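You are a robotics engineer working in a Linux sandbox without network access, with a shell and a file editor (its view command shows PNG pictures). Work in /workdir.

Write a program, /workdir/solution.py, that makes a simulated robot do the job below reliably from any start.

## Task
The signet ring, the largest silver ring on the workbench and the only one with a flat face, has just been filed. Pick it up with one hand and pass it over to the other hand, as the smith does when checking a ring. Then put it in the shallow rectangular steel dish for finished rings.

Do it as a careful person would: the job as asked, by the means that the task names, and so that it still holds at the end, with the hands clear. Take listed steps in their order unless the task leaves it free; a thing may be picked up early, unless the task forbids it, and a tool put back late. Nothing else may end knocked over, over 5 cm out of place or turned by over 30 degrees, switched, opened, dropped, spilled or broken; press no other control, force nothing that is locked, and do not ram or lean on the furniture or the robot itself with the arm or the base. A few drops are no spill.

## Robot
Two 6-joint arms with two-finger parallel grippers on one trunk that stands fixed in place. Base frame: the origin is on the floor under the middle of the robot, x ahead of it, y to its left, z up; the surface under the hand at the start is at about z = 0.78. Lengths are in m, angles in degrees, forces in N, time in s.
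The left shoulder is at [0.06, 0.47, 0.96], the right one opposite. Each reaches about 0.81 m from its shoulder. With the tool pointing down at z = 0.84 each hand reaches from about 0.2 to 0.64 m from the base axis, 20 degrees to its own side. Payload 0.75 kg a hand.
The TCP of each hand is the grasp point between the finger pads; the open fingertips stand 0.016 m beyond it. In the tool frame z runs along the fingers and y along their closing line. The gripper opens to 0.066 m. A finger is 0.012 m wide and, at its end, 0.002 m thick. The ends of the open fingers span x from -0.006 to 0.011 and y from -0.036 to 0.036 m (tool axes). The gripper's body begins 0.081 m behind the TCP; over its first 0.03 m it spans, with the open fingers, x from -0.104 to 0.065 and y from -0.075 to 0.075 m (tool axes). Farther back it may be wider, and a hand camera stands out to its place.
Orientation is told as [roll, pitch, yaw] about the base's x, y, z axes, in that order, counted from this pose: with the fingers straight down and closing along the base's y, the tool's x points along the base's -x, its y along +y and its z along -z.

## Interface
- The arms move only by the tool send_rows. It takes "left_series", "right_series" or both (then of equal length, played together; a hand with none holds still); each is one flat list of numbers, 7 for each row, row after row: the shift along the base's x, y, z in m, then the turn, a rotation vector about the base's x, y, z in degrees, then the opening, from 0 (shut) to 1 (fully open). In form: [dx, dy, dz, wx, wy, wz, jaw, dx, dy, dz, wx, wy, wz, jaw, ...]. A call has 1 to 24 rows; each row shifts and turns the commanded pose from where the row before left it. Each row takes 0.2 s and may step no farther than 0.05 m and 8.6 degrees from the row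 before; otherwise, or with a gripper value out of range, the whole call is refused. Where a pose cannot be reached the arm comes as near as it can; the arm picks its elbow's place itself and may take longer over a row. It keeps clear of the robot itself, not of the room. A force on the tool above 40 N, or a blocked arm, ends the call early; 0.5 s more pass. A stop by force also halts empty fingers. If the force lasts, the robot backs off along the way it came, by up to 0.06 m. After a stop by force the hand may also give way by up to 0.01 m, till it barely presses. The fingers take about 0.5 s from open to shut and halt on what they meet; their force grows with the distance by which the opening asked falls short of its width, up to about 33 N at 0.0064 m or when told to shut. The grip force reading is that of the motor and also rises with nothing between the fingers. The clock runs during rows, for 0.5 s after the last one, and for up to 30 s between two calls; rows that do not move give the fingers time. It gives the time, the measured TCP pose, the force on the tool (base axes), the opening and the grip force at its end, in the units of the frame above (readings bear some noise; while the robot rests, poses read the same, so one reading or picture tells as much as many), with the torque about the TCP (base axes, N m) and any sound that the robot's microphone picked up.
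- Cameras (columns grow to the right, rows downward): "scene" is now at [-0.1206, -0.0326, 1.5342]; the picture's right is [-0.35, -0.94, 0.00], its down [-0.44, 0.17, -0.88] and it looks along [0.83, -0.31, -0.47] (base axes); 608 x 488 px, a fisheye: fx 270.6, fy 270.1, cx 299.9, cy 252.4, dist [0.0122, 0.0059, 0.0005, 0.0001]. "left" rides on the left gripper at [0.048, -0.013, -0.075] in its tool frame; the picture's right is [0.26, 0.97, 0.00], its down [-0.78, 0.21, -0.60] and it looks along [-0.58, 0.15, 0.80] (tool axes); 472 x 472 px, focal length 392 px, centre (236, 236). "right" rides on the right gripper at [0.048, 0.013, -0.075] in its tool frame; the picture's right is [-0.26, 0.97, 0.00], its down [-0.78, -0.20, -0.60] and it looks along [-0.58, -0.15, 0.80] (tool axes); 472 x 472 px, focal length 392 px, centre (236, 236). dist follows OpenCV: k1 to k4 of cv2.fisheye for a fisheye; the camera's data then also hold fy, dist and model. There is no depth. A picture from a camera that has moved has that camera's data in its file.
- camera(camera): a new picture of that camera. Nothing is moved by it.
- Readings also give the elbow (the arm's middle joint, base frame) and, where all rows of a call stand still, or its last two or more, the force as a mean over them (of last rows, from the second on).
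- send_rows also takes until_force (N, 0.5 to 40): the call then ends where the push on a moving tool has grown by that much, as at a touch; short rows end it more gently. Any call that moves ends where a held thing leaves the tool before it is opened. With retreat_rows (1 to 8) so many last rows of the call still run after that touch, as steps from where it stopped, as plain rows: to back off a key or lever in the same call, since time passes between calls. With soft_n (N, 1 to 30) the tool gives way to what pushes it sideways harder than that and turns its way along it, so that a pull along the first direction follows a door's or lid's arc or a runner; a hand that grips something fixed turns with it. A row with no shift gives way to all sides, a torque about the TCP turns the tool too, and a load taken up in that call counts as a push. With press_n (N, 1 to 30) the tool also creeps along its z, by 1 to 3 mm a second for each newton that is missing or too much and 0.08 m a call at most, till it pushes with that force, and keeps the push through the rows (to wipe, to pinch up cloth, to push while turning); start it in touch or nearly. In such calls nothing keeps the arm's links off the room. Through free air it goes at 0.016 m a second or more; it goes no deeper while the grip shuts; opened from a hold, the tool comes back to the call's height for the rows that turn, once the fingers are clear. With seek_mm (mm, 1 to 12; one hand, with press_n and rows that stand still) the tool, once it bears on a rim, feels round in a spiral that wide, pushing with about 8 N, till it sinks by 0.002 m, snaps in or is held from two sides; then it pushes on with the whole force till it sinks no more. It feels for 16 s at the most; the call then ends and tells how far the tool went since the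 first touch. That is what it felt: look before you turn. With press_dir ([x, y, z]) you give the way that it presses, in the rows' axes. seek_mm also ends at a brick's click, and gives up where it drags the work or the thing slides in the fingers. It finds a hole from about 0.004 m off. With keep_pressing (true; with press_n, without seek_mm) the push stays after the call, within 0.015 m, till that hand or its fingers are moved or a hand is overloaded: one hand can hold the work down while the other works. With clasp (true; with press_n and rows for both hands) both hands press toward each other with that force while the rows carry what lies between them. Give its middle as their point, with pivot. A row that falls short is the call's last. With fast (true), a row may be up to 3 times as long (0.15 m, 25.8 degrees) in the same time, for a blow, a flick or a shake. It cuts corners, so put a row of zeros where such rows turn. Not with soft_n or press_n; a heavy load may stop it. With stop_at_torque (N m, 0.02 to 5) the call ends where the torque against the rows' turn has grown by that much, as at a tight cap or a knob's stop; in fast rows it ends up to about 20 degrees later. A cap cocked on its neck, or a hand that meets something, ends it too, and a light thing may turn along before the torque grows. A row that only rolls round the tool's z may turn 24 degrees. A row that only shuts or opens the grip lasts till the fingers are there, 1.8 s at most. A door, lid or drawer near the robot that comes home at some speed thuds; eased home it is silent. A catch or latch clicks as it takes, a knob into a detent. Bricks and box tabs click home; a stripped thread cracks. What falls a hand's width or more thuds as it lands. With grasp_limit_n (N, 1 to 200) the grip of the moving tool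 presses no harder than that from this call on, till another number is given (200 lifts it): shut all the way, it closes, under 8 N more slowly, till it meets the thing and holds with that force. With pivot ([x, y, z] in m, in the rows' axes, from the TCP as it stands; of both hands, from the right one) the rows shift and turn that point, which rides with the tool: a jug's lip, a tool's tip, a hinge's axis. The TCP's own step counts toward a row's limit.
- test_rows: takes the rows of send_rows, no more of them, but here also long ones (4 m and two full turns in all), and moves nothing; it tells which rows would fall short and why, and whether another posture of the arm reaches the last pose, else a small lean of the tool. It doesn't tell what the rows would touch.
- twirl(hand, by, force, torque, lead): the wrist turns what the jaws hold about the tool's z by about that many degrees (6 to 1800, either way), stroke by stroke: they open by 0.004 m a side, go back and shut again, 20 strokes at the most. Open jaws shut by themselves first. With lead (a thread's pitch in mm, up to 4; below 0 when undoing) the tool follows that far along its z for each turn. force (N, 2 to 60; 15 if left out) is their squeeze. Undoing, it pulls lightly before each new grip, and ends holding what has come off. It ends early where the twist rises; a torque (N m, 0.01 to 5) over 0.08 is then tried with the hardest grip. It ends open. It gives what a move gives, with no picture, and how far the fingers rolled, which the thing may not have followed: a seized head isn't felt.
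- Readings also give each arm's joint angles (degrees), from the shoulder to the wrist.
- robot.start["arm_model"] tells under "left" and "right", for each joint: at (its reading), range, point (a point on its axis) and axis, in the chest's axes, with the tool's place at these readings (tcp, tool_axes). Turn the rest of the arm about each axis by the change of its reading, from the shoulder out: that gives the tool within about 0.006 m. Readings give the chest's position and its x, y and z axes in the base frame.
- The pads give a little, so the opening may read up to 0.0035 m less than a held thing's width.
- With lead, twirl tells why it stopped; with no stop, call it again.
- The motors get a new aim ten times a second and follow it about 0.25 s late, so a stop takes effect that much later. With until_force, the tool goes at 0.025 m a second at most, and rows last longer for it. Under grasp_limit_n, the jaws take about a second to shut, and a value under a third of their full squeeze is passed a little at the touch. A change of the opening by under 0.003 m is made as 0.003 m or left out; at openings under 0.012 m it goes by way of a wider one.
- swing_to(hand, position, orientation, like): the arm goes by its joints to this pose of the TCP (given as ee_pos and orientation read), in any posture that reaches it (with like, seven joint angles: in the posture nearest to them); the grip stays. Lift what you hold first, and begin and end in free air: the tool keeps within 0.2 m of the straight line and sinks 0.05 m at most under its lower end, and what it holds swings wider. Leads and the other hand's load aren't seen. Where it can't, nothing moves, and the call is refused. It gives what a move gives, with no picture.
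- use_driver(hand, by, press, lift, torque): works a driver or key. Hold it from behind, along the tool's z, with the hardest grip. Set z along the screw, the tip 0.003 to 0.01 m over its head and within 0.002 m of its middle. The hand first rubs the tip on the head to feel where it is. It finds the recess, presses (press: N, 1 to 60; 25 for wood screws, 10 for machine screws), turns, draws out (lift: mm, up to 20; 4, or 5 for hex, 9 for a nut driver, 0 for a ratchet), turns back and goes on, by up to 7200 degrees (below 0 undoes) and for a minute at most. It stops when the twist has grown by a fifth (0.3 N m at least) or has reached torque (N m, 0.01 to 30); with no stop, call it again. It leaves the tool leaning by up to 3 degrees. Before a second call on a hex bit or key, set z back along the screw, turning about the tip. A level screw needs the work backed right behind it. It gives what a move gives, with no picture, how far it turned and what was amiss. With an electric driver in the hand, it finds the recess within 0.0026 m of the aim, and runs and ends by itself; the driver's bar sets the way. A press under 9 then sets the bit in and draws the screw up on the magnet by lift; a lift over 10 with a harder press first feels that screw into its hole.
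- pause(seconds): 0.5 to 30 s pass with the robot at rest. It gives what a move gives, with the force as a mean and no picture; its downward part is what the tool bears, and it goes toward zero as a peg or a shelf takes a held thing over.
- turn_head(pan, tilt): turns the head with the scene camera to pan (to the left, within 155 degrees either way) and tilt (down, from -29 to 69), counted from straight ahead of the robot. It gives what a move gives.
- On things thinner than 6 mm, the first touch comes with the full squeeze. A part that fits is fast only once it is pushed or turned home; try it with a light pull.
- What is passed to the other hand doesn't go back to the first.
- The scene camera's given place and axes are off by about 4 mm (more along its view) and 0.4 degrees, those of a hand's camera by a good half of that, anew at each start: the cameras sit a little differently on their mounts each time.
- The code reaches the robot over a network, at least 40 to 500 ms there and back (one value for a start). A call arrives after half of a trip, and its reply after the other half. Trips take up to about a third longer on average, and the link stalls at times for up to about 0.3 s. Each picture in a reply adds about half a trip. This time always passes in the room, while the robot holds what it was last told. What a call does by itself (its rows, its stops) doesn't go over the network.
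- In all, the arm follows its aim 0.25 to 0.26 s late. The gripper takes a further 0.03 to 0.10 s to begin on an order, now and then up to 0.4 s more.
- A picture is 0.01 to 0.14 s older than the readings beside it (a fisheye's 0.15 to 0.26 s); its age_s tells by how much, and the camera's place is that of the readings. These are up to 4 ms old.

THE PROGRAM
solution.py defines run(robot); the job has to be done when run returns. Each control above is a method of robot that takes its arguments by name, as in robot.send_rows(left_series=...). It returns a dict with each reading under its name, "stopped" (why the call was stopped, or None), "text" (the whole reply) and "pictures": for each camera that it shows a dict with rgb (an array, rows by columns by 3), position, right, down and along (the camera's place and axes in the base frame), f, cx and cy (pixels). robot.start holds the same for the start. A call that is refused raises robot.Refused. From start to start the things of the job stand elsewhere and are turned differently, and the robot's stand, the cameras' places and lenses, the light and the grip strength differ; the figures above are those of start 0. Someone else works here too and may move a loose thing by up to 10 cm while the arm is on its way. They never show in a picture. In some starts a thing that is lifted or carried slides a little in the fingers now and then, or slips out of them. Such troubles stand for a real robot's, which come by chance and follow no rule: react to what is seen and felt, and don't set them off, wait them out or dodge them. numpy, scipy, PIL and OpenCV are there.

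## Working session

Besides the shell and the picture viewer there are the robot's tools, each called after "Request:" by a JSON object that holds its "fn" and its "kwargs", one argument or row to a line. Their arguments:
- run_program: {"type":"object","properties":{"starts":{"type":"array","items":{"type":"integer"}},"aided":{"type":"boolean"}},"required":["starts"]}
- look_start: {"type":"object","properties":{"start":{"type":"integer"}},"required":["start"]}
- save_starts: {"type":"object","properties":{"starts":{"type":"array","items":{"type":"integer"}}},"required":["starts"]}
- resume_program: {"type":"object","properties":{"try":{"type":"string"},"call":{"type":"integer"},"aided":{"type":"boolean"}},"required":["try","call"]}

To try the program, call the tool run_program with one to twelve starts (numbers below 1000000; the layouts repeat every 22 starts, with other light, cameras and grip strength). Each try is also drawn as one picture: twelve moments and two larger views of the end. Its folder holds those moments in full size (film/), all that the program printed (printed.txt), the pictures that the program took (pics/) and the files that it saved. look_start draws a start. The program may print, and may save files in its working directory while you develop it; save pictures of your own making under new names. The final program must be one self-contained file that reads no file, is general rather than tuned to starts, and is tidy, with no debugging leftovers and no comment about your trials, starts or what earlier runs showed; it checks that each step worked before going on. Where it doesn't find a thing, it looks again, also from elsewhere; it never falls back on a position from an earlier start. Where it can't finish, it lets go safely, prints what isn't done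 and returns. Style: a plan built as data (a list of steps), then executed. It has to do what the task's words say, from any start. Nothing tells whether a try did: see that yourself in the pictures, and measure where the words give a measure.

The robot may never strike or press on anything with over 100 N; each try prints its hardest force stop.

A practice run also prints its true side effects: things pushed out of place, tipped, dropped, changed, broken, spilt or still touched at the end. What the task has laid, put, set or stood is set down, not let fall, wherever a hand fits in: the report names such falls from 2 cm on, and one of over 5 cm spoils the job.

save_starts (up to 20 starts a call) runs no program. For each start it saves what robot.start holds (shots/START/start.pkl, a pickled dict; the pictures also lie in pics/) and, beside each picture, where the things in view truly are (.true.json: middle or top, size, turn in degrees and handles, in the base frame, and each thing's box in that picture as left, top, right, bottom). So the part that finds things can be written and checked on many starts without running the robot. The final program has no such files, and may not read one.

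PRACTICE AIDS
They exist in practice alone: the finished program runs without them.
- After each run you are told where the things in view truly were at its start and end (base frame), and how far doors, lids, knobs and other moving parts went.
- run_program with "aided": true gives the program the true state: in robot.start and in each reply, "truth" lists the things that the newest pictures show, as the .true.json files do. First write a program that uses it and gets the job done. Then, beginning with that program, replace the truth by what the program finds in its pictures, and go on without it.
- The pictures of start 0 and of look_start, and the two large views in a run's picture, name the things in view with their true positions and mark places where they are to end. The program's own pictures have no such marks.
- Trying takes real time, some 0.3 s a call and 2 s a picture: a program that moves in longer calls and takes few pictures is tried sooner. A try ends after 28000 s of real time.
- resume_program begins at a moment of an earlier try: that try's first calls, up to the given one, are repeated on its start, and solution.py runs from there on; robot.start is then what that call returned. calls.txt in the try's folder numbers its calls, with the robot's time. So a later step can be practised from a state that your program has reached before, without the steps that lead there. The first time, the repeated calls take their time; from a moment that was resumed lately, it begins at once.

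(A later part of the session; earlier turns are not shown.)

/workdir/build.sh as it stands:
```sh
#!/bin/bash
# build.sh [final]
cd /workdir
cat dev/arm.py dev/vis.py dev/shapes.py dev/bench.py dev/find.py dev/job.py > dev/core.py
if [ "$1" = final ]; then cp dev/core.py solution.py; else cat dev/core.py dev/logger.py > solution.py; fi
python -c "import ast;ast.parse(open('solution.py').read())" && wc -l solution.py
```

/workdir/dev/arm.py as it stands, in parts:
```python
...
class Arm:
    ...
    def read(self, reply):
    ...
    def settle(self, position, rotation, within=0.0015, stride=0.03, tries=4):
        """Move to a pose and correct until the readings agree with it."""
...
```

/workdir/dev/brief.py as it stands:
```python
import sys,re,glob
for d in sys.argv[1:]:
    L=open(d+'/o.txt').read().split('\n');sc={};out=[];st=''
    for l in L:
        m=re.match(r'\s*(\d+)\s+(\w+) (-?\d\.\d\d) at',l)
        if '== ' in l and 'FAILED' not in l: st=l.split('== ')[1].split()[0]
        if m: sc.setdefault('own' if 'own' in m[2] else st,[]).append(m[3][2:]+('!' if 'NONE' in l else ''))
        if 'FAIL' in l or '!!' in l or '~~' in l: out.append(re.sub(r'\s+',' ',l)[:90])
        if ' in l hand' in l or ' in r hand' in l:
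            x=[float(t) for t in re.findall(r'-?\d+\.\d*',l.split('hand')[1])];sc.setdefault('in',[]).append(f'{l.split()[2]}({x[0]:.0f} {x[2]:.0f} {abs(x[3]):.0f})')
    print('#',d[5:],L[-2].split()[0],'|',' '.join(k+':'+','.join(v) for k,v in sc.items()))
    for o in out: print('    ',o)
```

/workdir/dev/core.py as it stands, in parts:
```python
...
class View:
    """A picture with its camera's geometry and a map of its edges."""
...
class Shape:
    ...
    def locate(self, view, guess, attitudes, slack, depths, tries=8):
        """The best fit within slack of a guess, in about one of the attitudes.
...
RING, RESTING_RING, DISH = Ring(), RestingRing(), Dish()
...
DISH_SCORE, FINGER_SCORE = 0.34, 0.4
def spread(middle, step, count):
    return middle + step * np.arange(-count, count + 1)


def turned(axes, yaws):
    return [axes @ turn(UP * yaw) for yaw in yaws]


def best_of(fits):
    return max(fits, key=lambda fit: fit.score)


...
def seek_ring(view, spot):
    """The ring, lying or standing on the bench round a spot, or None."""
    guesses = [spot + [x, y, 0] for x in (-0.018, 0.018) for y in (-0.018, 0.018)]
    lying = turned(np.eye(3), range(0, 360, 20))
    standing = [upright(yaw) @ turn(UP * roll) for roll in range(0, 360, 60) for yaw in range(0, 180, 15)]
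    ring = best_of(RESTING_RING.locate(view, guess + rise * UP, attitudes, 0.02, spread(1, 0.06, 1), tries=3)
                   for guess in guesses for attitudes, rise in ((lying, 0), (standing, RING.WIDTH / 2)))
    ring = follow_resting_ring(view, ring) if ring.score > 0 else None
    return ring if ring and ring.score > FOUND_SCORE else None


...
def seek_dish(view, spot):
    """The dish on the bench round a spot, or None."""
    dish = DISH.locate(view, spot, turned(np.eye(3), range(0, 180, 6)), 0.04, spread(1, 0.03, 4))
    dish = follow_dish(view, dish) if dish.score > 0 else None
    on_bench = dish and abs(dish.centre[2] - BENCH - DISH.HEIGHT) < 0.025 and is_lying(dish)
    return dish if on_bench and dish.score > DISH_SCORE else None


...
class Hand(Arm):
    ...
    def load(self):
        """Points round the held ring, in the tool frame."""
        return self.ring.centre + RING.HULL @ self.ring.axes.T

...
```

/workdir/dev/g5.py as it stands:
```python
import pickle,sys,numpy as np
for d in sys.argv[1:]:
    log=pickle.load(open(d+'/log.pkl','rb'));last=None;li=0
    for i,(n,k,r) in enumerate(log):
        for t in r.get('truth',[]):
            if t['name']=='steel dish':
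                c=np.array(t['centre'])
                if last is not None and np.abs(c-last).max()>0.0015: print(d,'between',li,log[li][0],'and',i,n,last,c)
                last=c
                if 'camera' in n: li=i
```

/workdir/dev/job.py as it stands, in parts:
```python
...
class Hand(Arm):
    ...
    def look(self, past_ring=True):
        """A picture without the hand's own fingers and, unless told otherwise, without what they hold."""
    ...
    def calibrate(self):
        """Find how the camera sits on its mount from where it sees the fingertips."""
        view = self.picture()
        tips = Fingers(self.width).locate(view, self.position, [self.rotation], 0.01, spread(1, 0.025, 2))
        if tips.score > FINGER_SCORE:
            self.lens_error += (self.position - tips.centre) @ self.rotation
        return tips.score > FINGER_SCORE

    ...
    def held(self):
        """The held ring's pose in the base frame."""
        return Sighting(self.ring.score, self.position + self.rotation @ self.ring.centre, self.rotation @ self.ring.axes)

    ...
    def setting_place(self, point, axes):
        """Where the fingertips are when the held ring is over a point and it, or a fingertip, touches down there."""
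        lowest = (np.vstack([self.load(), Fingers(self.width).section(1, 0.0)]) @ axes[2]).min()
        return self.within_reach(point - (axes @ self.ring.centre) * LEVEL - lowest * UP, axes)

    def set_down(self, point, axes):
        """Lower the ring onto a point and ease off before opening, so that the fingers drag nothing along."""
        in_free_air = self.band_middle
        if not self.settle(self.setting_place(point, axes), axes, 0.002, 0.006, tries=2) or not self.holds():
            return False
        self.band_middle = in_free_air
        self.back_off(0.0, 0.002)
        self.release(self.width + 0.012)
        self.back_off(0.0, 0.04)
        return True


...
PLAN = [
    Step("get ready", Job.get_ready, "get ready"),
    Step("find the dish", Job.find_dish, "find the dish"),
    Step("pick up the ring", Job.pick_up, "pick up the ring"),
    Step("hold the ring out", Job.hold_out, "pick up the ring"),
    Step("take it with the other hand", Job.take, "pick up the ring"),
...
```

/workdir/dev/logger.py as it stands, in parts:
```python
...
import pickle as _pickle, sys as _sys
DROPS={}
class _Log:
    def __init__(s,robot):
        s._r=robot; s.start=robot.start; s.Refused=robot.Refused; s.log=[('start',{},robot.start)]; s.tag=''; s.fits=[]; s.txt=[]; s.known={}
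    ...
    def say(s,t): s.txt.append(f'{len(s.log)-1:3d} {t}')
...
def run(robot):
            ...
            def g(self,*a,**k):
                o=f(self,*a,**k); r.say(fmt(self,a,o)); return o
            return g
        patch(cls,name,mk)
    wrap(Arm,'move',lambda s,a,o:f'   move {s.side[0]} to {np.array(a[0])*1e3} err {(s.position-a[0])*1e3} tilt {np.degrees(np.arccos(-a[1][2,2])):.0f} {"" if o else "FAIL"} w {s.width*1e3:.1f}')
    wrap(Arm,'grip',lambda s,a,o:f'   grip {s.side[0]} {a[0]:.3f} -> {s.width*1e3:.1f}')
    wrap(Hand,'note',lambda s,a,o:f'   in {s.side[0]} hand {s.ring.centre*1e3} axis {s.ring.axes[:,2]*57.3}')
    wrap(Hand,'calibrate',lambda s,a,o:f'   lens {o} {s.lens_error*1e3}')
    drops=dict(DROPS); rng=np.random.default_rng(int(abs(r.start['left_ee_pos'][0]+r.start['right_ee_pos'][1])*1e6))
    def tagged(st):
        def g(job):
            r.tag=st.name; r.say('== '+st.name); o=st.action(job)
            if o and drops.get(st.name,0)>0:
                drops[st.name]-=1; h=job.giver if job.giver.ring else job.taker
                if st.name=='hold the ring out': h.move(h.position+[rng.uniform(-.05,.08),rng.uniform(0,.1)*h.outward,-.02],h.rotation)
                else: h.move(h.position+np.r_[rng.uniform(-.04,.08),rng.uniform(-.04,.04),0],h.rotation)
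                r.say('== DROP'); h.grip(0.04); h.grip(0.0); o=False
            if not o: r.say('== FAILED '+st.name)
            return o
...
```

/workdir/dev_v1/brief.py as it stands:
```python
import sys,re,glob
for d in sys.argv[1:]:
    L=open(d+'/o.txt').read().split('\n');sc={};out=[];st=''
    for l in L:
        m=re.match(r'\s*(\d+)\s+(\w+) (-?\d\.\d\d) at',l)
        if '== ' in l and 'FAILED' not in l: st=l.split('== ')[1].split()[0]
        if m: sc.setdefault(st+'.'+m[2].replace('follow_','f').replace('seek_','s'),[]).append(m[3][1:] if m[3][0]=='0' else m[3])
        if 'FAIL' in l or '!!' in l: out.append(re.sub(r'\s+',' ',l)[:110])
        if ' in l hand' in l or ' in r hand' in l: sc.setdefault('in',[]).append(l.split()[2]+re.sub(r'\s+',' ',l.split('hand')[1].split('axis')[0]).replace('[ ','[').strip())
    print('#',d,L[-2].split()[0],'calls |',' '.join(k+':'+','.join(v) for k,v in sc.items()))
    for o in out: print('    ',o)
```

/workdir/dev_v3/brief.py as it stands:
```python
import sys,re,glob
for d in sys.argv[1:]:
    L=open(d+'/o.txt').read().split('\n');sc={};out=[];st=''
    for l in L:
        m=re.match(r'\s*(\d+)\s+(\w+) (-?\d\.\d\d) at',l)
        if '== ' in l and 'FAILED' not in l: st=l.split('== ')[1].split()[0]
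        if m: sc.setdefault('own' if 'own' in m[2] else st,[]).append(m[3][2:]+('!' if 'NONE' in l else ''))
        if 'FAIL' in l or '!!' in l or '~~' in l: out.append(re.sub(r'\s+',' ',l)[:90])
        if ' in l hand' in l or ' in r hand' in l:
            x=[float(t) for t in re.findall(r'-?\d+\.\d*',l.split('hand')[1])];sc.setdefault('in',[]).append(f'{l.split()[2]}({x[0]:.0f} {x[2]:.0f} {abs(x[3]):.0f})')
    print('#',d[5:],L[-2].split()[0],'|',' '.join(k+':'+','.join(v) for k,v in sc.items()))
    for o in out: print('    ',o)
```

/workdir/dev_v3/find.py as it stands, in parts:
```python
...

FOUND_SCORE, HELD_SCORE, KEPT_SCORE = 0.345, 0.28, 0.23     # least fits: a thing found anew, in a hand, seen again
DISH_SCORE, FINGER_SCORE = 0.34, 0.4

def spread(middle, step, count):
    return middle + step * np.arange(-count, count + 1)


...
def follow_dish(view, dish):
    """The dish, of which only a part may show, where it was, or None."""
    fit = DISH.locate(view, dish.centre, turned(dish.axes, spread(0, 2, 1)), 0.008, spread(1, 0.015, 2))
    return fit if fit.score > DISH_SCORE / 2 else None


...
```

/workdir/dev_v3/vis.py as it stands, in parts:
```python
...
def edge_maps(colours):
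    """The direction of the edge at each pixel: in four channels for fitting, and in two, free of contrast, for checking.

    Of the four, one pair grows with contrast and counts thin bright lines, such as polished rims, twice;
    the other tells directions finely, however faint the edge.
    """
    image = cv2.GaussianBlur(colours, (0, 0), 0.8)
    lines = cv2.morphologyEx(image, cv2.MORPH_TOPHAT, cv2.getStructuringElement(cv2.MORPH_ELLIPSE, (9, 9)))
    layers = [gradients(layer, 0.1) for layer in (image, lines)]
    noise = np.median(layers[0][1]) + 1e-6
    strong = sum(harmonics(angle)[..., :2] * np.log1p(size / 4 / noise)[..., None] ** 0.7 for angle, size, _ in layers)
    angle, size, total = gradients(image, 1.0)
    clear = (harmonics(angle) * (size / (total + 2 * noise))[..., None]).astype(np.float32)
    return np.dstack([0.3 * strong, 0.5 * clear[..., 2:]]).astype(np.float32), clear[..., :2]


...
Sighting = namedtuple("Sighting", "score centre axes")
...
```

Request:
{"fn": "run_program", "kwargs": {
  "starts": [37,38,39,40,41,42,43],
  "aided": true
}}

```text
start 37: the program ran to its end; ended at 169 s after 85 calls; force stops 0; side effects: none; picture: runs/032_start37/film.png
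truly, at the start (base frame, m): polished signet ring middle [0.544, 0.012, 0.786], turned -28.0 degrees; steel dish middle [0.596, -0.137, 0.789], turned 96.0 degrees; pink plastic bowl middle [0.745, -0.235, 0.8], turned 90.0 degrees; borax cake middle [0.745, -0.235, 0.794], turned 90.0 degrees
truly, at the end (base frame, m): polished signet ring middle [0.598, -0.135, 0.79], turned 124.0 degrees; steel dish middle [0.597, -0.137, 0.789], turned 96.0 degrees; white rinse bowl middle [0.625, 0.455, 0.805], turned 90.0 degrees; ultrasonic bath cord middle [0.657, 0.62, 0.796]; polishing mop middle [0.73, -0.533, 0.888], turned to -0.0 degrees (shut 0.0, open 360.0); bath lid middle [0.781, 0.54, 0.908], turned to -0.0 degrees (shut 0.0, open 105.0); bench polisher middle [0.73, -0.67, 0.859], turned 90.0 degrees; scale middle [0.725, 0.31, 0.789], turned 90.0 degrees; ultrasonic bath middle [0.78, 0.54, 0.842], turned 90.0 degrees; fine emery stick middle [0.796, -0.45, 0.783], turned 91.0 degrees; pink plastic bowl middle [0.745, -0.235, 0.8], turned 90.0 degrees
truly, parts that move: bath lid turns from 0 (shut) to 105 (open) degrees: -0 at the start, -0 to -0 on the way, -0 at the end; polishing mop turns from 0 (shut) to 360 (open) degrees: -0 at the start, -0 to -0 on the way, -0 at the end; flat-nose pliers handle turns from 0 (shut) to 28 (open) degrees: 0 at the start, 0 to 0 on the way, 0 at the end; scale tare button slides from 0 (shut) to 2 (open) mm: -0 at the start, -0 to -0 on the way, -0 at the end; tweezers arm turns from 0 (shut) to 4 (open) degrees: 0 at the start, 0 to 0 on the way, 0 at the end
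The ring has been passed over and lies in the dish.

start 38: the program ran to its end; ended at 199 s after 85 calls; force stops 0; side effects: none; picture: runs/032_start38/film.png
truly, at the start (base frame, m): polished signet ring middle [0.679, 0.117, 0.786], turned -155.0 degrees; steel dish middle [0.613, -0.117, 0.789], turned -77.0 degrees
truly, at the end (base frame, m): polished signet ring middle [0.613, -0.114, 0.79], turned -132.0 degrees; steel dish middle [0.613, -0.117, 0.789], turned -77.0 degrees; white rinse bowl middle [0.625, 0.555, 0.805], turned 90.0 degrees; polishing mop middle [0.73, -0.433, 0.888], turned to -0.0 degrees (shut 0.0, open 360.0); bench polisher middle [0.73, -0.57, 0.859], turned 90.0 degrees; scale middle [0.725, 0.41, 0.789], turned 90.0 degrees; bench polisher cord middle [0.657, -0.724, 0.796]; bath lid middle [0.781, 0.64, 0.908], turned to -0.0 degrees (shut 0.0, open 105.0); ultrasonic bath middle [0.78, 0.64, 0.842], turned 90.0 degrees
truly, parts that move: bath lid turns from 0 (shut) to 105 (open) degrees: -0 at the start, -0 to -0 on the way, -0 at the end; scale tare button slides from 0 (shut) to 2 (open) mm: -0 at the start, -0 to -0 on the way, -0 at the end; polishing mop turns from 0 (shut) to 360 (open) degrees: -0 at the start, -0 to -0 on the way, -0 at the end; flat-nose pliers handle turns from 0 (shut) to 28 (open) degrees: 0 at the start, 0 to 0 on the way, 0 at the end; tweezers arm turns from 0 (shut) to 4 (open) degrees: 0 at the start, 0 to 0 on the way, 0 at the end
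The ring has been passed over and lies in the dish.

start 39: the program ran to its end; ended at 201 s after 101 calls; force stops 0; side effects: none; picture: runs/032_start39/film.png
truly, at the start (base frame, m): polished signet ring middle [0.666, 0.154, 0.786], turned -145.0 degrees; steel dish middle [0.59, -0.028, 0.789], turned 96.0 degrees
truly, at the end (base frame, m): polished signet ring middle [0.591, -0.029, 0.79], turned -125.0 degrees; steel dish middle [0.59, -0.028, 0.789], turned 96.0 degrees; bench polisher plug middle [0.63, -0.687, 0.885], turned -180.0 degrees; white rinse bowl middle [0.625, 0.655, 0.805], turned 90.0 degrees; bench polisher cord middle [0.657, -0.624, 0.796]; bench polisher middle [0.73, -0.47, 0.859], turned 90.0 degrees; polishing mop middle [0.73, -0.333, 0.888], turned to -0.0 degrees (shut 0.0, open 360.0); scale middle [0.725, 0.51, 0.789], turned 90.0 degrees
truly, parts that move: round-nose pliers handle turns from 0 (shut) to 28 (open) degrees: 0 at the start, 0 to 0 on the way, 0 at the end; scale tare button slides from 0 (shut) to 2 (open) mm: -0 at the start, -0 to -0 on the way, -0 at the end; polishing mop turns from 0 (shut) to 360 (open) degrees: -0 at the start, -0 to -0 on the way, -0 at the end; flat-nose pliers handle turns from 0 (shut) to 28 (open) degrees: 0 at the start, 0 to 0 on the way, 0 at the end; tweezers arm turns from 0 (shut) to 4 (open) degrees: 0 at the start, 0 to 0 on the way, 0 at the end
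Could not pick up the ring; going back to 'pick up the ring'.
The ring has been passed over and lies in the dish.

start 40: the program ran to its end; ended at 188 s after 83 calls; force stops 0; side effects: none; picture: runs/032_start40/film.png
truly, at the start (base frame, m): polished signet ring middle [0.654, 0.113, 0.786], turned 39.0 degrees; steel dish middle [0.596, -0.083, 0.789], turned 35.0 degrees; pink plastic bowl middle [0.745, -0.135, 0.8], turned 90.0 degrees; borax cake middle [0.745, -0.135, 0.794], turned 90.0 degrees; polishing mop middle [0.73, -0.433, 0.888], turned to -0.0 degrees (shut 0.0, open 360.0)
truly, at the end (base frame, m): polished signet ring middle [0.596, -0.081, 0.79], turned 44.0 degrees; steel dish middle [0.596, -0.083, 0.789], turned 35.0 degrees; white rinse bowl middle [0.625, 0.555, 0.805], turned 90.0 degrees; polishing mop middle [0.73, -0.433, 0.888], turned to -0.0 degrees (shut 0.0, open 360.0); bench polisher middle [0.73, -0.57, 0.859], turned 90.0 degrees; scale middle [0.725, 0.41, 0.789], turned 90.0 degrees; bench polisher cord middle [0.657, -0.724, 0.796]; bath lid middle [0.781, 0.64, 0.908], turned to -0.0 degrees (shut 0.0, open 105.0); ultrasonic bath middle [0.78, 0.64, 0.842], turned 90.0 degrees
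truly, parts that move: polishing mop turns from 0 (shut) to 360 (open) degrees: -0 at the start, -0 to -0 on the way, -0 at the end; bath lid turns from 0 (shut) to 105 (open) degrees: -0 at the start, -0 to -0 on the way, -0 at the end; scale tare button slides from 0 (shut) to 2 (open) mm: -0 at the start, -0 to -0 on the way, -0 at the end; flat-nose pliers handle turns from 0 (shut) to 28 (open) degrees: 0 at the start, 0 to 0 on the way, 0 at the end; tweezers arm turns from 0 (shut) to 4 (open) degrees: 0 at the start, 0 to 0 on the way, 0 at the end
The ring has been passed over and lies in the dish.

start 41: the program ran to its end; ended at 193 s after 84 calls; force stops 0; side effects: none; picture: runs/032_start41/film.png
truly, at the start (base frame, m): steel dish middle [0.625, -0.088, 0.789], turned -2.0 degrees; pink plastic bowl middle [0.745, -0.185, 0.8], turned 90.0 degrees; borax cake middle [0.745, -0.185, 0.794], turned 90.0 degrees
truly, at the end (base frame, m): polished signet ring middle [0.626, -0.089, 0.79], turned 13.0 degrees; steel dish middle [0.625, -0.088, 0.789], turned -2.0 degrees; white rinse bowl middle [0.625, 0.505, 0.805], turned 90.0 degrees; polishing mop middle [0.73, -0.483, 0.888], turned to -0.0 degrees (shut 0.0, open 360.0); bench polisher middle [0.73, -0.62, 0.859], turned 90.0 degrees; scale middle [0.725, 0.36, 0.789], turned 90.0 degrees; bath lid middle [0.781, 0.59, 0.908], turned to -0.0 degrees (shut 0.0, open 105.0); ultrasonic bath middle [0.78, 0.59, 0.842], turned 90.0 degrees; fine emery stick middle [0.796, -0.4, 0.783], turned 91.0 degrees
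truly, parts that move: bath lid turns from 0 (shut) to 105 (open) degrees: -0 at the start, -0 to -0 on the way, -0 at the end; scale tare button slides from 0 (shut) to 2 (open) mm: -0 at the start, -0 to -0 on the way, -0 at the end; polishing mop turns from 0 (shut) to 360 (open) degrees: -0 at the start, -0 to -0 on the way, -0 at the end; flat-nose pliers handle turns from 0 (shut) to 28 (open) degrees: 0 at the start, 0 to 0 on the way, 0 at the end
The ring has been passed over and lies in the dish.

start 42: the program ran to its end; ended at 188 s after 87 calls; force stops 0; side effects: none; picture: runs/032_start42/film.png
truly, at the start (base frame, m): polished signet ring middle [0.511, -0.01, 0.786], turned -52.0 degrees; steel dish middle [0.647, -0.109, 0.789], turned 91.0 degrees
truly, at the end (base frame, m): polished signet ring middle [0.649, -0.105, 0.79], turned 127.0 degrees; steel dish middle [0.647, -0.109, 0.789], turned 91.0 degrees; white rinse bowl middle [0.625, 0.405, 0.805], turned 90.0 degrees; ultrasonic bath plug middle [0.63, 0.638, 0.885], turned 0.0 degrees; ultrasonic bath cord middle [0.657, 0.57, 0.796]; polishing mop middle [0.73, -0.583, 0.888], turned to -0.0 degrees (shut 0.0, open 360.0); bath lid middle [0.781, 0.49, 0.908], turned to -0.0 degrees (shut 0.0, open 105.0); ultrasonic bath middle [0.78, 0.49, 0.842], turned 90.0 degrees; pink plastic bowl middle [0.745, -0.285, 0.8], turned 90.0 degrees; bench polisher middle [0.73, -0.72, 0.859], turned 90.0 degrees; scale middle [0.725, 0.26, 0.789], turned 90.0 degrees; fine emery stick middle [0.796, -0.5, 0.783], turned 91.0 degrees
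truly, parts that move: bath lid turns from 0 (shut) to 105 (open) degrees: -0 at the start, -0 to -0 on the way, -0 at the end; polishing mop turns from 0 (shut) to 360 (open) degrees: -0 at the start, -0 to -0 on the way, -0 at the end; flat-nose pliers handle turns from 0 (shut) to 28 (open) degrees: 0 at the start, 0 to 0 on the way, 0 at the end; tweezers arm turns from 0 (shut) to 4 (open) degrees: 0 at the start, 0 to 0 on the way, 0 at the end; round-nose pliers handle turns from 0 (shut) to 28 (open) degrees: 0 at the start, 0 to 0 on the way, 0 at the end
The ring has been passed over and lies in the dish.

start 43: the program ran to its end; ended at 215 s after 90 calls; force stops 0; side effects: none; picture: runs/032_start43/film.png
truly, at the start (base frame, m): polished signet ring middle [0.523, 0.044, 0.786], turned 30.0 degrees; steel dish middle [0.67, -0.091, 0.789], turned -156.0 degrees
truly, at the end (base frame, m): polished signet ring middle [0.678, -0.091, 0.79], turned 45.0 degrees; steel dish middle [0.674, -0.091, 0.789], turned -156.0 degrees; white rinse bowl middle [0.625, 0.455, 0.805], turned 90.0 degrees; ultrasonic bath plug middle [0.63, 0.688, 0.885], turned 0.0 degrees; ultrasonic bath cord middle [0.657, 0.62, 0.796]; polishing mop middle [0.73, -0.533, 0.888], turned to -0.0 degrees (shut 0.0, open 360.0); bath lid middle [0.781, 0.54, 0.908], turned to -0.0 degrees (shut 0.0, open 105.0); bench polisher middle [0.73, -0.67, 0.859], turned 90.0 degrees; scale middle [0.725, 0.31, 0.789], turned 90.0 degrees; ultrasonic bath middle [0.78, 0.54, 0.842], turned 90.0 degrees; fine emery stick middle [0.796, -0.45, 0.783], turned 91.0 degrees
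truly, parts that move: bath lid turns from 0 (shut) to 105 (open) degrees: -0 at the start, -0 to -0 on the way, -0 at the end; polishing mop turns from 0 (shut) to 360 (open) degrees: -0 at the start, -0 to -0 on the way, -0 at the end; flat-nose pliers handle turns from 0 (shut) to 28 (open) degrees: 0 at the start, 0 to 0 on the way, 0 at the end; tweezers arm turns from 0 (shut) to 4 (open) degrees: 0 at the start, 0 to 0 on the way, 0 at the end; round-nose pliers handle turns from 0 (shut) to 28 (open) degrees: 0 at the start, 0 to 0 on the way, 0 at the end
The ring has been passed over and lies in the dish.
```

```bash
cd /workdir && python dev/brief.py runs/032_* | cut -c1-300; python dev/g1.py 'runs/032*' | tail -8;  python dev/g5.py runs/032_*; grep -h -A14 "== set it" runs/032_*/o.txt | grep -B2 -A1 "grip r 0.000" | grep "move r" | awk -F'err' '{print $2}' | tr -s ' ' | cut -c1-20 | tr '\n' ' '; sed -n '/== set it/,/== see/p' runs/032_start43/o.txt | sed -E 's/ +/ /g; s/moved \[[^]]*\] //' | cut -c1-125
```

```text
# 032_start37 85 | find:78 pick:60,60,54,59,66 in:l(4 -4 28),l(4 -5 28),l(4 -5 28),r(-0 -6 26),r(1 -6 26),r(2 -8 27) own:64,65,51,46 take:52,54,52,48,48 carry:72 set:57,41 see:71,70
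# 032_start38 85 | find:81 pick:42,48,45,46,41 in:l(5 -7 40),l(4 -5 40),l(5 -6 39),r(1 -4 28),r(7 -6 29),r(7 -8 30) own:32,67,66,59 take:82,79,68,62 carry:76 set:54,41 see:78,68
# 032_start39 101 | find:76 pick:71,18!,71,71,67,66,63 in:l(4 -6 39),l(3 -5 39),l(4 -6 39),r(1 -4 21),r(4 -4 21),r(4 -4 25) own:66,91,52,39 take:75,75,71,71,68,63,61 carry:65 set:50,42 see:73,69
      19 == FAILED pick up the ring
# 032_start40 83 | find:79 pick:16!,53,55,49,52,48 in:l(6 -5 38),l(4 -3 38),l(4 -2 36),r(0 -7 27),r(-1 -5 29),r(-1 -5 30) own:37,73,55,50 take:70,62,60,52 carry:67 set:57,42 see:74,71
# 032_start41 84 | find:78 pick:63,61,64,69,76 in:l(4 -6 34),l(4 -6 34),l(5 -6 34),r(-0 -5 25),r(-2 -3 24),r(-2 -3 25) own:85,63,53,48 take:68,68,66,66 carry:57 set:47,43 see:71,65
# 032_start42 87 | find:88 pick:55,59,52,51,56,60 in:l(4 -4 29),l(4 -5 29),l(4 -3 31),r(-4 -3 24),r(-2 -2 26),r(-2 -3 26) own:63,79,76,46 take:70,72,70,62,59,58 carry:82 set:59,46 see:79,70
# 032_start43 90 | find:83 pick:65,60,53,59,62,62 in:l(3 -3 23),l(3 -4 24),l(4 -4 27),r(-2 -6 25),r(-6 -3 22),r(-5 -6 23) own:57,65,58,60 take:93,69,67,65 carry:70 set:55,41 see:77,71
032_start37 tilt 29 h 5.5 v 2.0 | own h 5.8 v 2.8 nominal 6.6 
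032_start38 tilt 44 h 8.0 v 1.6 | own h 6.6 v 0.4 nominal 9.4 
032_start39 tilt 43 h 7.5 v 2.0 | own h 5.5 v 1.1 nominal 9.2 
032_start40 tilt 42 h 7.4 v -0.0 | own h 5.4 v -0.5 nominal 9.0 
032_start41 tilt 37 h 6.4 v 2.2 | own h 7.0 v 1.9 nominal 8.1 
032_start42 tilt 30 h 5.4 v 1.7 | own h 5.7 v 2.0 nominal 6.8 
032_start43 tilt 24 h 4.4 v 1.8 | own h 4.4 v 2.0 nominal 5.5 
7 h-nom -1.4 0.2 own -2.0 1.2 v 1.6 0.7 own 1.4 1.1
runs/032_start43 between 79 camera:set it in the dish and 80 send_rows:set it in the dish [ 0.67  -0.091  0.789] [ 0.672 -0.09   0.789]
 [-1.4 0. -0.9] tilt  [1.1 0.7 2.5] tilt   [0.8 0.6 2.4] tilt   [0.9 0.5 1.1] tilt   [-0.1 1.2 -0.5] til  [0.9 0.2 2.7] tilt   [1.2 0.5 2.8] tilt   [-0.6 -0. -1.9] til  [ 0.6 -0. -3.5] til  [-2.6 -1. -0. ] til  [-1. 0.9 0.2] tilt   [ 0.4 -0.9 -2.1] ti  [-0.7 -0.2 -1.1] ti  [0.7 0.4 2.4] tilt   [0.8 0.4 2.2] tilt   [-0.5 0.1 -1.2] til  [ 1.9 -2.1 -2.5] ti  [-1.6 2.3 -0.5] til  [ 0.8 -0.3 -0.3] ti  [-0.7 -0.1 -2.4] ti  [-1. -0.4 -0.8] til  [-0. 0.3 -0.4] tilt  [ 0.3 -0.4 -1.8] ti  [ 2.1 -1.8 1.7] til  [ 0.1 -0.9 2.9] til  [2. 0.1 3. ] tilt 5  [-0.5 -1.7 -2. ] ti  72 == set it in the dish
 73 move r to [ 624.8 -122. 824.8] err [-1.9 1.6 6.6] tilt 50 w 21.9
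 74 move r to [ 624.8 -122. 824.8] err [-0.4 -0.4 -0.1] tilt 50 w 21.9
 75 follow_dish 0.55 at [672.8 -94.1 790.8] axis [ 1. 1.4 57.3] true [0.67, -0.091, 0.789] tilt 0
 76 move r to [ 652.9 -105.6 809.2] err [ 2.1 -1.8 1.7] tilt 50 w 21.9
 77 follow_dish 0.41 at [673.6 -94.7 791.9] axis [ 1. 1.3 57.3] true [0.67, -0.091, 0.789] tilt 0
 78 grip r 0.000 -> 21.9
 79 follow_own_ring 0.60 at [ 654.3 -108.8 817.8] axis [ 23. 10.7 -51.4] true [0.653, -0.104, 0.822] tilt 153
 79 in r hand [-4.6 -0. -5.7] axis [23.4 -1.7 52.3]
 80 move r to [674.8 -93.9 781.7] err [ 0.1 -0.9 2.9] tilt 50 w 21.6
 81 move r to [674.8 -93.9 781.7] err [2. 0.1 3. ] tilt 50 w 21.6
 82 grip r 0.000 -> 21.6
 83 move r to [676.9 -93.7 786.7] err [-0.5 -1.7 -2. ] tilt 50 w 21.6
 84 grip r 0.034 -> 33.6
 85 move r to [676.3 -95.3 824.8] err [ -1.5 -1.6 -10.7] tilt 50 w 33.6
 85 == see it lie in the dish
```

```bash
cd /workdir; sed 's/>0.0015/>0.02/' dev/g5.py > dev/g6.py; python dev/g6.py $(ls -d runs/0{13,14,15,16,17,18,19,20,25,26,31,32}_*/log.pkl 2>/dev/null | xargs -n1 dirname) | cut -c1-170
python - <<'E'
p='dev/job.py'; s=open(p).read()
s=s.replace("self.settle(self.setting_place(point, axes), axes, 0.002, 0.006, tries=2)","self.settle(self.setting_place(point, axes), axes, 0.004, 0.006, tries=2)")
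open(p,'w').write(s)
p='dev/arm.py'; s=open(p).read()
if not s.startswith('"""'):
    s='''"""Pick up the signet ring, pass it to the other hand and set it in the steel dish.

The scene camera only tells where to look. The arms' readings are off by more than the fingers allow, so each
grasp and the setting down are steered by the hand's own camera, which fits the outline of the ring or the dish.
PLAN, at the end, lists the steps and where to go back to when one of them has not worked.
"""
'''+s
open(p,'w').write(s)
E
./build.sh final; awk 'length>120{print FILENAME": "FNR": "length}' solution.py; python -m pyflakes solution.py 2>&1 | head; python - <<'E'
import ast,re
s=open('/workdir/solution.py').read();t=ast.parse(s);names=set()
for n in ast.walk(t):
    if isinstance(n,(ast.FunctionDef,ast.ClassDef)): names.add(n.name)
    if isinstance(n,ast.Name) and isinstance(n.ctx,ast.Store): names.add(n.id)
    if isinstance(n,ast.Attribute) and isinstance(n.ctx,ast.Store): names.add(n.attr)
    if isinstance(n,ast.arg): names.add(n.arg)
print([n for n in names if len(re.findall(r'\b'+n+r'\b',s))<2])
E
```

```text
1106 solution.py
solution.py: 326: 121
solution.py: 777: 122
python3.13: No module named pyflakes
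[]
```

```bash
cd /workdir && python - <<'E'
p='dev/vis.py'; s=open(p).read()
s=s.replace('"""The direction of the edge at each pixel: in four channels for fitting, and in two, free of contrast, for checking.','"""The edge direction at each pixel: in four channels for fitting, and in two, free of contrast, for checking.')
open(p,'w').write(s)
p='dev/job.py'; s=open(p).read()
s=s.replace("""        return Sighting(self.ring.score, self.position + self.rotation @ self.ring.centre, self.rotation @ self.ring.axes)""","""        score, centre, axes = self.ring
        return Sighting(score, self.position + self.rotation @ centre, self.rotation @ axes)""")
open(p,'w').write(s)
p='dev/logger.py'; s=open(p).read()
s=s.replace("DROPS={}\n","DROPS={}\nSHIFTS={'have it in the second hand':1,'carry it to the dish':2}\n")
s=s.replace("            if not o: r.say('== FAILED","""            if o and shifts.get(st.name,0)>0:
                shifts[st.name]-=1; a=rng.uniform(0,6.28); d=rng.uniform(.03,.1)*np.array([np.cos(a),np.sin(a),0])
                job.dish=job.dish._replace(centre=job.dish.centre+d); r.say(f'== SHIFT {d*1e3}')
            if not o: r.say('== FAILED""").replace("drops=dict(DROPS);","drops=dict(DROPS); shifts=dict(SHIFTS);")
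open(p,'w').write(s)
E
./build.sh
```

```text
1187 solution.py
```

Request:
{"fn": "run_program", "kwargs": {
  "starts": [44,45,46,47],
  "aided": true
}}

```text
start 44: the program ran to its end; ended at 246 s after 124 calls; force stops 0; side effects: none; picture: runs/033_start44/film.png
truly, at the start (base frame, m): polished signet ring middle [0.434, 0.013, 0.786], turned 43.0 degrees; steel dish middle [0.629, -0.062, 0.789], turned -173.0 degrees
truly, at the end (base frame, m): polished signet ring middle [0.636, -0.065, 0.79], turned 35.0 degrees; steel dish middle [0.629, -0.062, 0.789], turned -173.0 degrees; white rinse bowl middle [0.625, 0.505, 0.805], turned 90.0 degrees; polishing mop middle [0.73, -0.483, 0.888], turned to -0.0 degrees (shut 0.0, open 360.0); bench polisher middle [0.73, -0.62, 0.859], turned 90.0 degrees; scale middle [0.725, 0.36, 0.789], turned 90.0 degrees; bath lid middle [0.781, 0.59, 0.908], turned to -0.0 degrees (shut 0.0, open 105.0); ultrasonic bath middle [0.78, 0.59, 0.842], turned 90.0 degrees; bench polisher cord middle [0.657, -0.774, 0.796]; fine emery stick middle [0.796, -0.4, 0.783], turned 91.0 degrees
truly, parts that move: bath lid turns from 0 (shut) to 105 (open) degrees: -0 at the start, -0 to -0 on the way, -0 at the end; scale tare button slides from 0 (shut) to 2 (open) mm: -0 at the start, -0 to -0 on the way, -0 at the end; polishing mop turns from 0 (shut) to 360 (open) degrees: -0 at the start, -0 to -0 on the way, -0 at the end; flat-nose pliers handle turns from 0 (shut) to 28 (open) degrees: 0 at the start, 0 to 0 on the way, 0 at the end; round-nose pliers handle turns from 0 (shut) to 28 (open) degrees: 0 at the start, 0 to 0 on the way, 0 at the end; tweezers arm turns from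 0 (shut) to 4 (open) degrees: 0 at the start, 0 to 0 on the way, 0 at the end
Could not set it in the dish; going back to 'have it in the second hand'.
Could not set it in the dish; going back to 'have it in the second hand'.
Could not set it in the dish; going back to 'have it in the second hand'.
The ring has been passed over and lies in the dish.

start 45: the program ran to its end; ended at 239 s after 114 calls; force stops 0; side effects: none; picture: runs/033_start45/film.png
truly, at the start (base frame, m): polished signet ring middle [0.641, 0.146, 0.786], turned -83.0 degrees; steel dish middle [0.592, -0.061, 0.789], turned -76.0 degrees; pink plastic bowl middle [0.745, -0.035, 0.8], turned 90.0 degrees; borax cake middle [0.745, -0.035, 0.794], turned 90.0 degrees
truly, at the end (base frame, m): polished signet ring middle [0.593, -0.059, 0.79], turned -155.0 degrees; steel dish middle [0.592, -0.061, 0.789], turned -76.0 degrees; bench polisher plug middle [0.63, -0.688, 0.885], turned -180.0 degrees; white rinse bowl middle [0.625, 0.655, 0.805], turned 90.0 degrees; bench polisher cord middle [0.657, -0.624, 0.796]; bench polisher middle [0.73, -0.47, 0.859], turned 90.0 degrees; polishing mop middle [0.73, -0.333, 0.888], turned to -0.0 degrees (shut 0.0, open 360.0); scale middle [0.725, 0.51, 0.789], turned 90.0 degrees
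truly, parts that move: round-nose pliers handle turns from 0 (shut) to 28 (open) degrees: 0 at the start, 0 to 0 on the way, 0 at the end; polishing mop turns from 0 (shut) to 360 (open) degrees: -0 at the start, -0 to -0 on the way, -0 at the end; flat-nose pliers handle turns from 0 (shut) to 28 (open) degrees: 0 at the start, 0 to 0 on the way, 0 at the end; tweezers arm turns from 0 (shut) to 4 (open) degrees: 0 at the start, 0 to 0 on the way, 0 at the end
Could not set it in the dish; going back to 'have it in the second hand'.
Could not set it in the dish; going back to 'have it in the second hand'.
The ring has been passed over and lies in the dish.

start 46: the program ran to its end; ended at 233 s after 109 calls; force stops 0; side effects: none; picture: runs/033_start46/film.png
truly, at the start (base frame, m): polished signet ring middle [0.487, -0.036, 0.786], turned 150.0 degrees; steel dish middle [0.607, -0.231, 0.789], turned -13.0 degrees; polishing mop middle [0.73, -0.533, 0.888], turned to -0.0 degrees (shut 0.0, open 360.0); pink plastic bowl middle [0.745, -0.235, 0.8], turned 90.0 degrees; borax cake middle [0.745, -0.235, 0.794], turned 90.0 degrees
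truly, at the end (base frame, m): polished signet ring middle [0.594, -0.236, 0.79], turned -68.0 degrees; steel dish middle [0.607, -0.231, 0.789], turned -13.0 degrees; white rinse bowl middle [0.625, 0.455, 0.805], turned 90.0 degrees; ultrasonic bath plug middle [0.63, 0.688, 0.885], turned 0.0 degrees; ultrasonic bath cord middle [0.657, 0.62, 0.796]; polishing mop middle [0.73, -0.533, 0.888], turned to -0.0 degrees (shut 0.0, open 360.0); bath lid middle [0.781, 0.54, 0.908], turned to -0.0 degrees (shut 0.0, open 105.0); bench polisher middle [0.73, -0.67, 0.859], turned 90.0 degrees; scale middle [0.725, 0.31, 0.789], turned 90.0 degrees; ultrasonic bath middle [0.78, 0.54, 0.842], turned 90.0 degrees; fine emery stick middle [0.796, -0.45, 0.783], turned 91.0 degrees; pink plastic bowl middle [0.745, -0.235, 0.8], turned 90.0 degrees
truly, parts that move: polishing mop turns from 0 (shut) to 360 (open) degrees: -0 at the start, -0 to -0 on the way, -0 at the end; bath lid turns from 0 (shut) to 105 (open) degrees: -0 at the start, -0 to -0 on the way, -0 at the end; flat-nose pliers handle turns from 0 (shut) to 28 (open) degrees: 0 at the start, 0 to 0 on the way, 0 at the end
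Could not pick up the ring; going back to 'pick up the ring'.
Could not set it in the dish; going back to 'have it in the second hand'.
Could not set it in the dish; going back to 'have it in the second hand'.
The ring has been passed over and lies in the dish.

start 47: the program ran to its end; ended at 246 s after 110 calls; force stops 0; side effects: none; picture: runs/033_start47/film.png
truly, at the start (base frame, m): polished signet ring middle [0.448, -0.066, 0.786], turned -167.0 degrees; steel dish middle [0.594, -0.172, 0.789], turned 30.0 degrees
truly, at the end (base frame, m): polished signet ring middle [0.602, -0.169, 0.79], turned -134.0 degrees; steel dish middle [0.595, -0.171, 0.789], turned 31.0 degrees; white rinse bowl middle [0.625, 0.455, 0.805], turned 90.0 degrees; ultrasonic bath plug middle [0.63, 0.688, 0.885], turned 0.0 degrees; polishing mop middle [0.73, -0.533, 0.888], turned to -0.0 degrees (shut 0.0, open 360.0); bath lid middle [0.781, 0.54, 0.908], turned to -0.0 degrees (shut 0.0, open 105.0); bench polisher middle [0.73, -0.67, 0.859], turned 90.0 degrees; scale middle [0.725, 0.31, 0.789], turned 90.0 degrees; ultrasonic bath middle [0.78, 0.54, 0.842], turned 90.0 degrees; fine emery stick middle [0.796, -0.449, 0.783], turned 91.0 degrees
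truly, parts that move: bath lid turns from 0 (shut) to 105 (open) degrees: -0 at the start, -0 to -0 on the way, -0 at the end; polishing mop turns from 0 (shut) to 360 (open) degrees: -0 at the start, -0 to -0 on the way, -0 at the end; flat-nose pliers handle turns from 0 (shut) to 28 (open) degrees: 0 at the start, 0 to 0 on the way, 0 at the end
Could not set it in the dish; going back to 'have it in the second hand'.
Could not set it in the dish; going back to 'have it in the second hand'.
The ring has been passed over and lies in the dish.
```

```bash
cd /workdir; for s in 44 45 46 47; do echo "# $s"; sed -n '/== let go/,$p' runs/033_start$s/o.txt | grep -E "SHIFT|_dish|FAIL" | sed -E 's/ +/ /g; s/moved \[[^]]*\] //; s/axis \[[^]]*\] //; s/true.*tilt 0//' | cut -c1-70 | tr '\n' '|'; echo; done; sed -n '/== pick up/,/== hold/p' runs/033_start46/o.txt | grep -vE "move l|grip" | sed -E 's/ +/ /g; s/moved \[[^]]*\] //' | cut -c1-120 | head -5
```

```text
# 44
 62 == SHIFT [54. 24.8 0. ]| 67 seek_dish 0.46 at [681.5 -47.8 770. ]  NONE| 73 seek_dish 0.64 at [631.6 -59.2 796. ] | 75 == SHIFT [ 9.4 54.4 0. ]| 78 follow_dish 0.13 at [641.4 -17.2 789. ]  NONE| 78 == FAILED set it in the dish| 82 seek_dish 0.40 at [639.2 -42.4 796.9] | 84 == SHIFT [-64.3 47.4 0. ]| 87 follow_dish 0.08 at [573.8 13.1 805.3]  NONE| 87 == FAILED set it in the dish| 91 seek_dish 0.37 at [603.3 29.1 802.6] | 95 follow_dish 0.15 at [596.6 33.7 804.4]  NONE| 95 == FAILED set it in the dish| 99 seek_dish 0.33 at [620.9 19.4 797.6]  NONE|105 seek_dish 0.64 at [631.6 -58.9 795.1] |110 follow_dish 0.46 at [626.3 -55.5 795.4] |113 follow_dish 0.41 at [627.9 -55.8 795.7] |123 seek_dish 0.78 at [632. -59.8 793.8] |
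# 45
 58 == SHIFT [-64.4 -41.1 0. ]| 63 seek_dish 0.13 at [ 527.7 -151.6 781. ]  NONE| 69 seek_dish 0.67 at [592.2 -60. 795.6] | 71 == SHIFT [ 40. -60.9 0. ]| 74 follow_dish 0.04 at [ 628. -131. 789.9]  NONE| 74 == FAILED set it in the dish| 77 seek_dish 0.22 at [ 631. -159. 790.3]  NONE| 83 seek_dish 0.68 at [591.2 -60.4 795.5] | 85 == SHIFT [-37.9 -28.2 0. ]| 87 follow_dish 0.06 at [551.5 -82.6 787.7]  NONE| 87 == FAILED set it in the dish| 90 seek_dish 0.26 at [575.2 -62.7 793.3]  NONE| 96 seek_dish 0.67 at [592.1 -60.1 795.6] |101 follow_dish 0.47 at [590.1 -58.3 796.1] |103 follow_dish 0.42 at [590. -58.3 797. ] |113 seek_dish 0.72 at [591.7 -58.8 795.9] |
# 46
 73 == SHIFT [ 23.8 -55.8 0. ]| 78 seek_dish 0.37 at [ 625.9 -240.9 794.9] | 80 == SHIFT [-51.3 -17. 0. ]| 82 follow_dish 0.09 at [ 575.6 -255.9 797.7]  NONE| 82 == FAILED set it in the dish| 85 seek_dish 0.37 at [ 600.1 -229.7 792.7] | 87 == SHIFT [-29. -27.2 0. ]| 89 follow_dish 0.09 at [ 577.9 -250. 798.2]  NONE| 89 == FAILED set it in the dish| 92 seek_dish 0.37 at [ 594.7 -233.7 801. ] | 96 follow_dish 0.35 at [ 591.3 -234.8 800.9] | 98 follow_dish 0.26 at [ 589.6 -235.6 801.6] |108 seek_dish 0.68 at [ 609.2 -226.9 800.1] |
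# 47
 66 == SHIFT [ 14.4 -35.9 0. ]| 71 seek_dish 0.71 at [ 595.8 -166.5 794.4] | 73 == SHIFT [-25.6 24.3 0. ]| 75 follow_dish 0.12 at [ 578.1 -147.7 801.4]  NONE| 75 == FAILED set it in the dish| 78 seek_dish 0.62 at [ 598.7 -163.9 801.3] | 80 == SHIFT [-40.5 -89.9 0. ]| 82 follow_dish 0.05 at [ 568.7 -259.5 793.8]  NONE| 82 == FAILED set it in the dish| 86 seek_dish 0.37 at [ 561.3 -217.9 839.2]  NONE| 92 seek_dish 0.60 at [ 596.2 -167.1 799.4] | 96 follow_dish 0.46 at [ 594. -166.9 798.8] | 98 follow_dish 0.41 at [ 595. -164.3 797.9] |109 seek_dish 0.73 at [ 597. -163.5 798.3] |
 10 == pick up the ring
 11 move r to [ 400. -470.1 930. ] err [2.8 0.5 9.6] tilt 25 w 44.1
 16 seek_ring 0.55 at [482.9 -33.1 790.3] axis [ 3.3 -0.2 57.2] true [0.487, -0.036, 0.786] tilt 1
 19 follow_resting_ring 0.54 at [483.4 -30.7 790.8] axis [ 2.8 -1.7 57.2] true [0.487, -0.036, 0.786] tilt 1
 21 follow_resting_ring 0.04 at [481.6 -35. 801.6] axis [ 41.9 -39.1 0.2] true [0.448, 0.025, 0.786] tilt 1 NONE
```

```bash
cd /workdir && python - <<'E'
p='dev/find.py'; s=open(p).read()
s=s.replace("""def turned(axes, yaws):""","""def corners_round(spot, step):
    return [spot + [x, y, 0] for x in (-step, step) for y in (-step, step)]


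def turned(axes, yaws):""")
s=s.replace("""    guesses = [spot + [x, y, 0] for x in (-0.018, 0.018) for y in (-0.018, 0.018)]
    lying =""","""    lying =""").replace("for guess in guesses for attitudes, rise in ((lying, 0), (standing, RING.WIDTH / 2)))","""for guess in corners_round(spot, 0.018)
                   for attitudes, rise in ((lying, 0), (standing, RING.WIDTH / 2)))""")
s=s.replace("""    dish = DISH.locate(view, spot, turned(np.eye(3), range(0, 180, 6)), 0.04, spread(1, 0.03, 4))
""","""    attitudes = turned(np.eye(3), range(0, 180, 6))
    dish = best_of(DISH.locate(view, guess, attitudes, 0.035, spread(1, 0.03, 4), tries=4)
                   for guess in corners_round(spot, 0.025))
""")
open(p,'w').write(s)
E
./build.sh >/dev/null; cat > dev/g7.py <<'E'
exec(open('dev/core.py').read())
import glob,pickle,time
cv2.setNumThreads(1);DISH_SCORE=-1;out=[];fol=[]
for d in sorted(glob.glob('runs/02[056]*')+glob.glob('runs/03[123]*')):
    try: F=pickle.load(open(d+'/fits.pkl','rb')); log=pickle.load(open(d+'/log.pkl','rb'))
    except: continue
    true=next((np.array(t['centre']) for n,k,r in log for t in r.get('truth',[]) if t['name']=='steel dish'),None)
    if true is None: continue
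    for f in F:
        if f[2]=='follow_dish': fol.append((f[6][0],np.linalg.norm((f[6][1]-true)[:2])*1e3))
        if f[2]!='seek_dish' or (f[1][:3]=='see'): continue
        v=View(log[f[0]][2]['pictures'][log[f[0]][1]['camera']]);v.position=f[4];v.hidden=np.unpackbits(f[5])[:v.hidden.size].reshape(v.hidden.shape)
        t=time.time();o=seek_dish(v,np.array(f[7]));t=time.time()-t
        out.append((o.score if o else 0,np.linalg.norm((o.centre-true)[:2])*1e3 if o else 999,f[6][0],np.linalg.norm((f[6][1]-true)[:2])*1e3,t))
out=np.array(out);fol=np.array(fol);np.set_printoptions(precision=2,linewidth=200,suppress=True)
for nm,s,e in (('new',out[:,0],out[:,1]),('old',out[:,2],out[:,3]),('follow',fol[:,0],fol[:,1])):
    print(nm,'true',(e<14).sum(),np.sort(s[e<14])[:12],'false',(e>=14).sum(),[(round(a,2),int(b)) for a,b in sorted(zip(s[e>=14].tolist(),e[e>=14]))[::-1][:9]])
print(out[:,4].mean())
E
timeout 560 python dev/g7.py
```

```text
(no output)
```

```bash
cd /workdir && (time python dev/g7.py) > viz/g7.txt 2>&1; cat viz/g7.txt
```

```text
Still running in the background as job /tmp/bash_jobs.1000/d0eed6ede87e (pid 7596).
```

```bash
cd /workdir; cat viz/g7.txt
```

```text
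new true 84 [0.42 0.46 0.47 0.5  0.51 0.52 0.53 0.54 0.54 0.55 0.56 0.56] false 8 [(0.48, 22), (0.47, 19), (0.36, 317), (0.33, 82), (0.18, 16), (0.0, 999), (0.0, 999), (0.0, 999)]
old true 82 [0.37 0.37 0.42 0.46 0.47 0.5  0.51 0.51 0.51 0.53 0.54 0.56] false 10 [(0.46, 54), (0.4, 22), (0.37, 21), (0.37, 94), (0.37, 56), (0.33, 81), (0.26, 16), (0.22, 105), (0.21, 323)]
follow true 55 [0.31 0.32 0.32 0.32 0.33 0.35 0.35 0.36 0.37 0.37 0.39 0.39] false 11 [(0.35, 16), (0.26, 18), (0.15, 101), (0.13, 46), (0.12, 29), (0.09, 34), (0.09, 40), (0.08, 93), (0.06, 45)]
11.863133106542671

real	18m18.294s
user	18m15.308s
sys	0m0.398s
```

```bash
cd /workdir && python - <<'E'
p='dev/find.py'; s=open(p).read()
old=s[s.index("FOUND_SCORE, HELD_SCORE"):s.index("def spread")]
s=s.replace(old,"""# The least scores with which a fit counts: for a thing found anew, seen again close by, or seen in a hand.
RING_FOUND, RING_AGAIN, RING_HELD = 0.345, 0.23, 0.28
DISH_FOUND, DISH_AGAIN = 0.44, 0.22
FINGERS_FOUND = 0.4


""")
for a,b in (("FOUND_SCORE","RING_FOUND"),("HELD_SCORE","RING_HELD"),("KEPT_SCORE","RING_AGAIN"),("DISH_SCORE / 2","DISH_AGAIN"),("DISH_SCORE","DISH_FOUND")): s=s.replace(a,b)
open(p,'w').write(s)
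p='dev/job.py'; s=open(p).read().replace("FINGER_SCORE","FINGERS_FOUND"); open(p,'w').write(s)
E
sed -i "s/^SHIFTS=.*/SHIFTS={}/" dev/logger.py; ./build.sh final; grep -n "_SCORE" solution.py; awk 'length>120{print FNR": "length}' solution.py; cp solution.py final_a.py
```

```text
1115 solution.py
```

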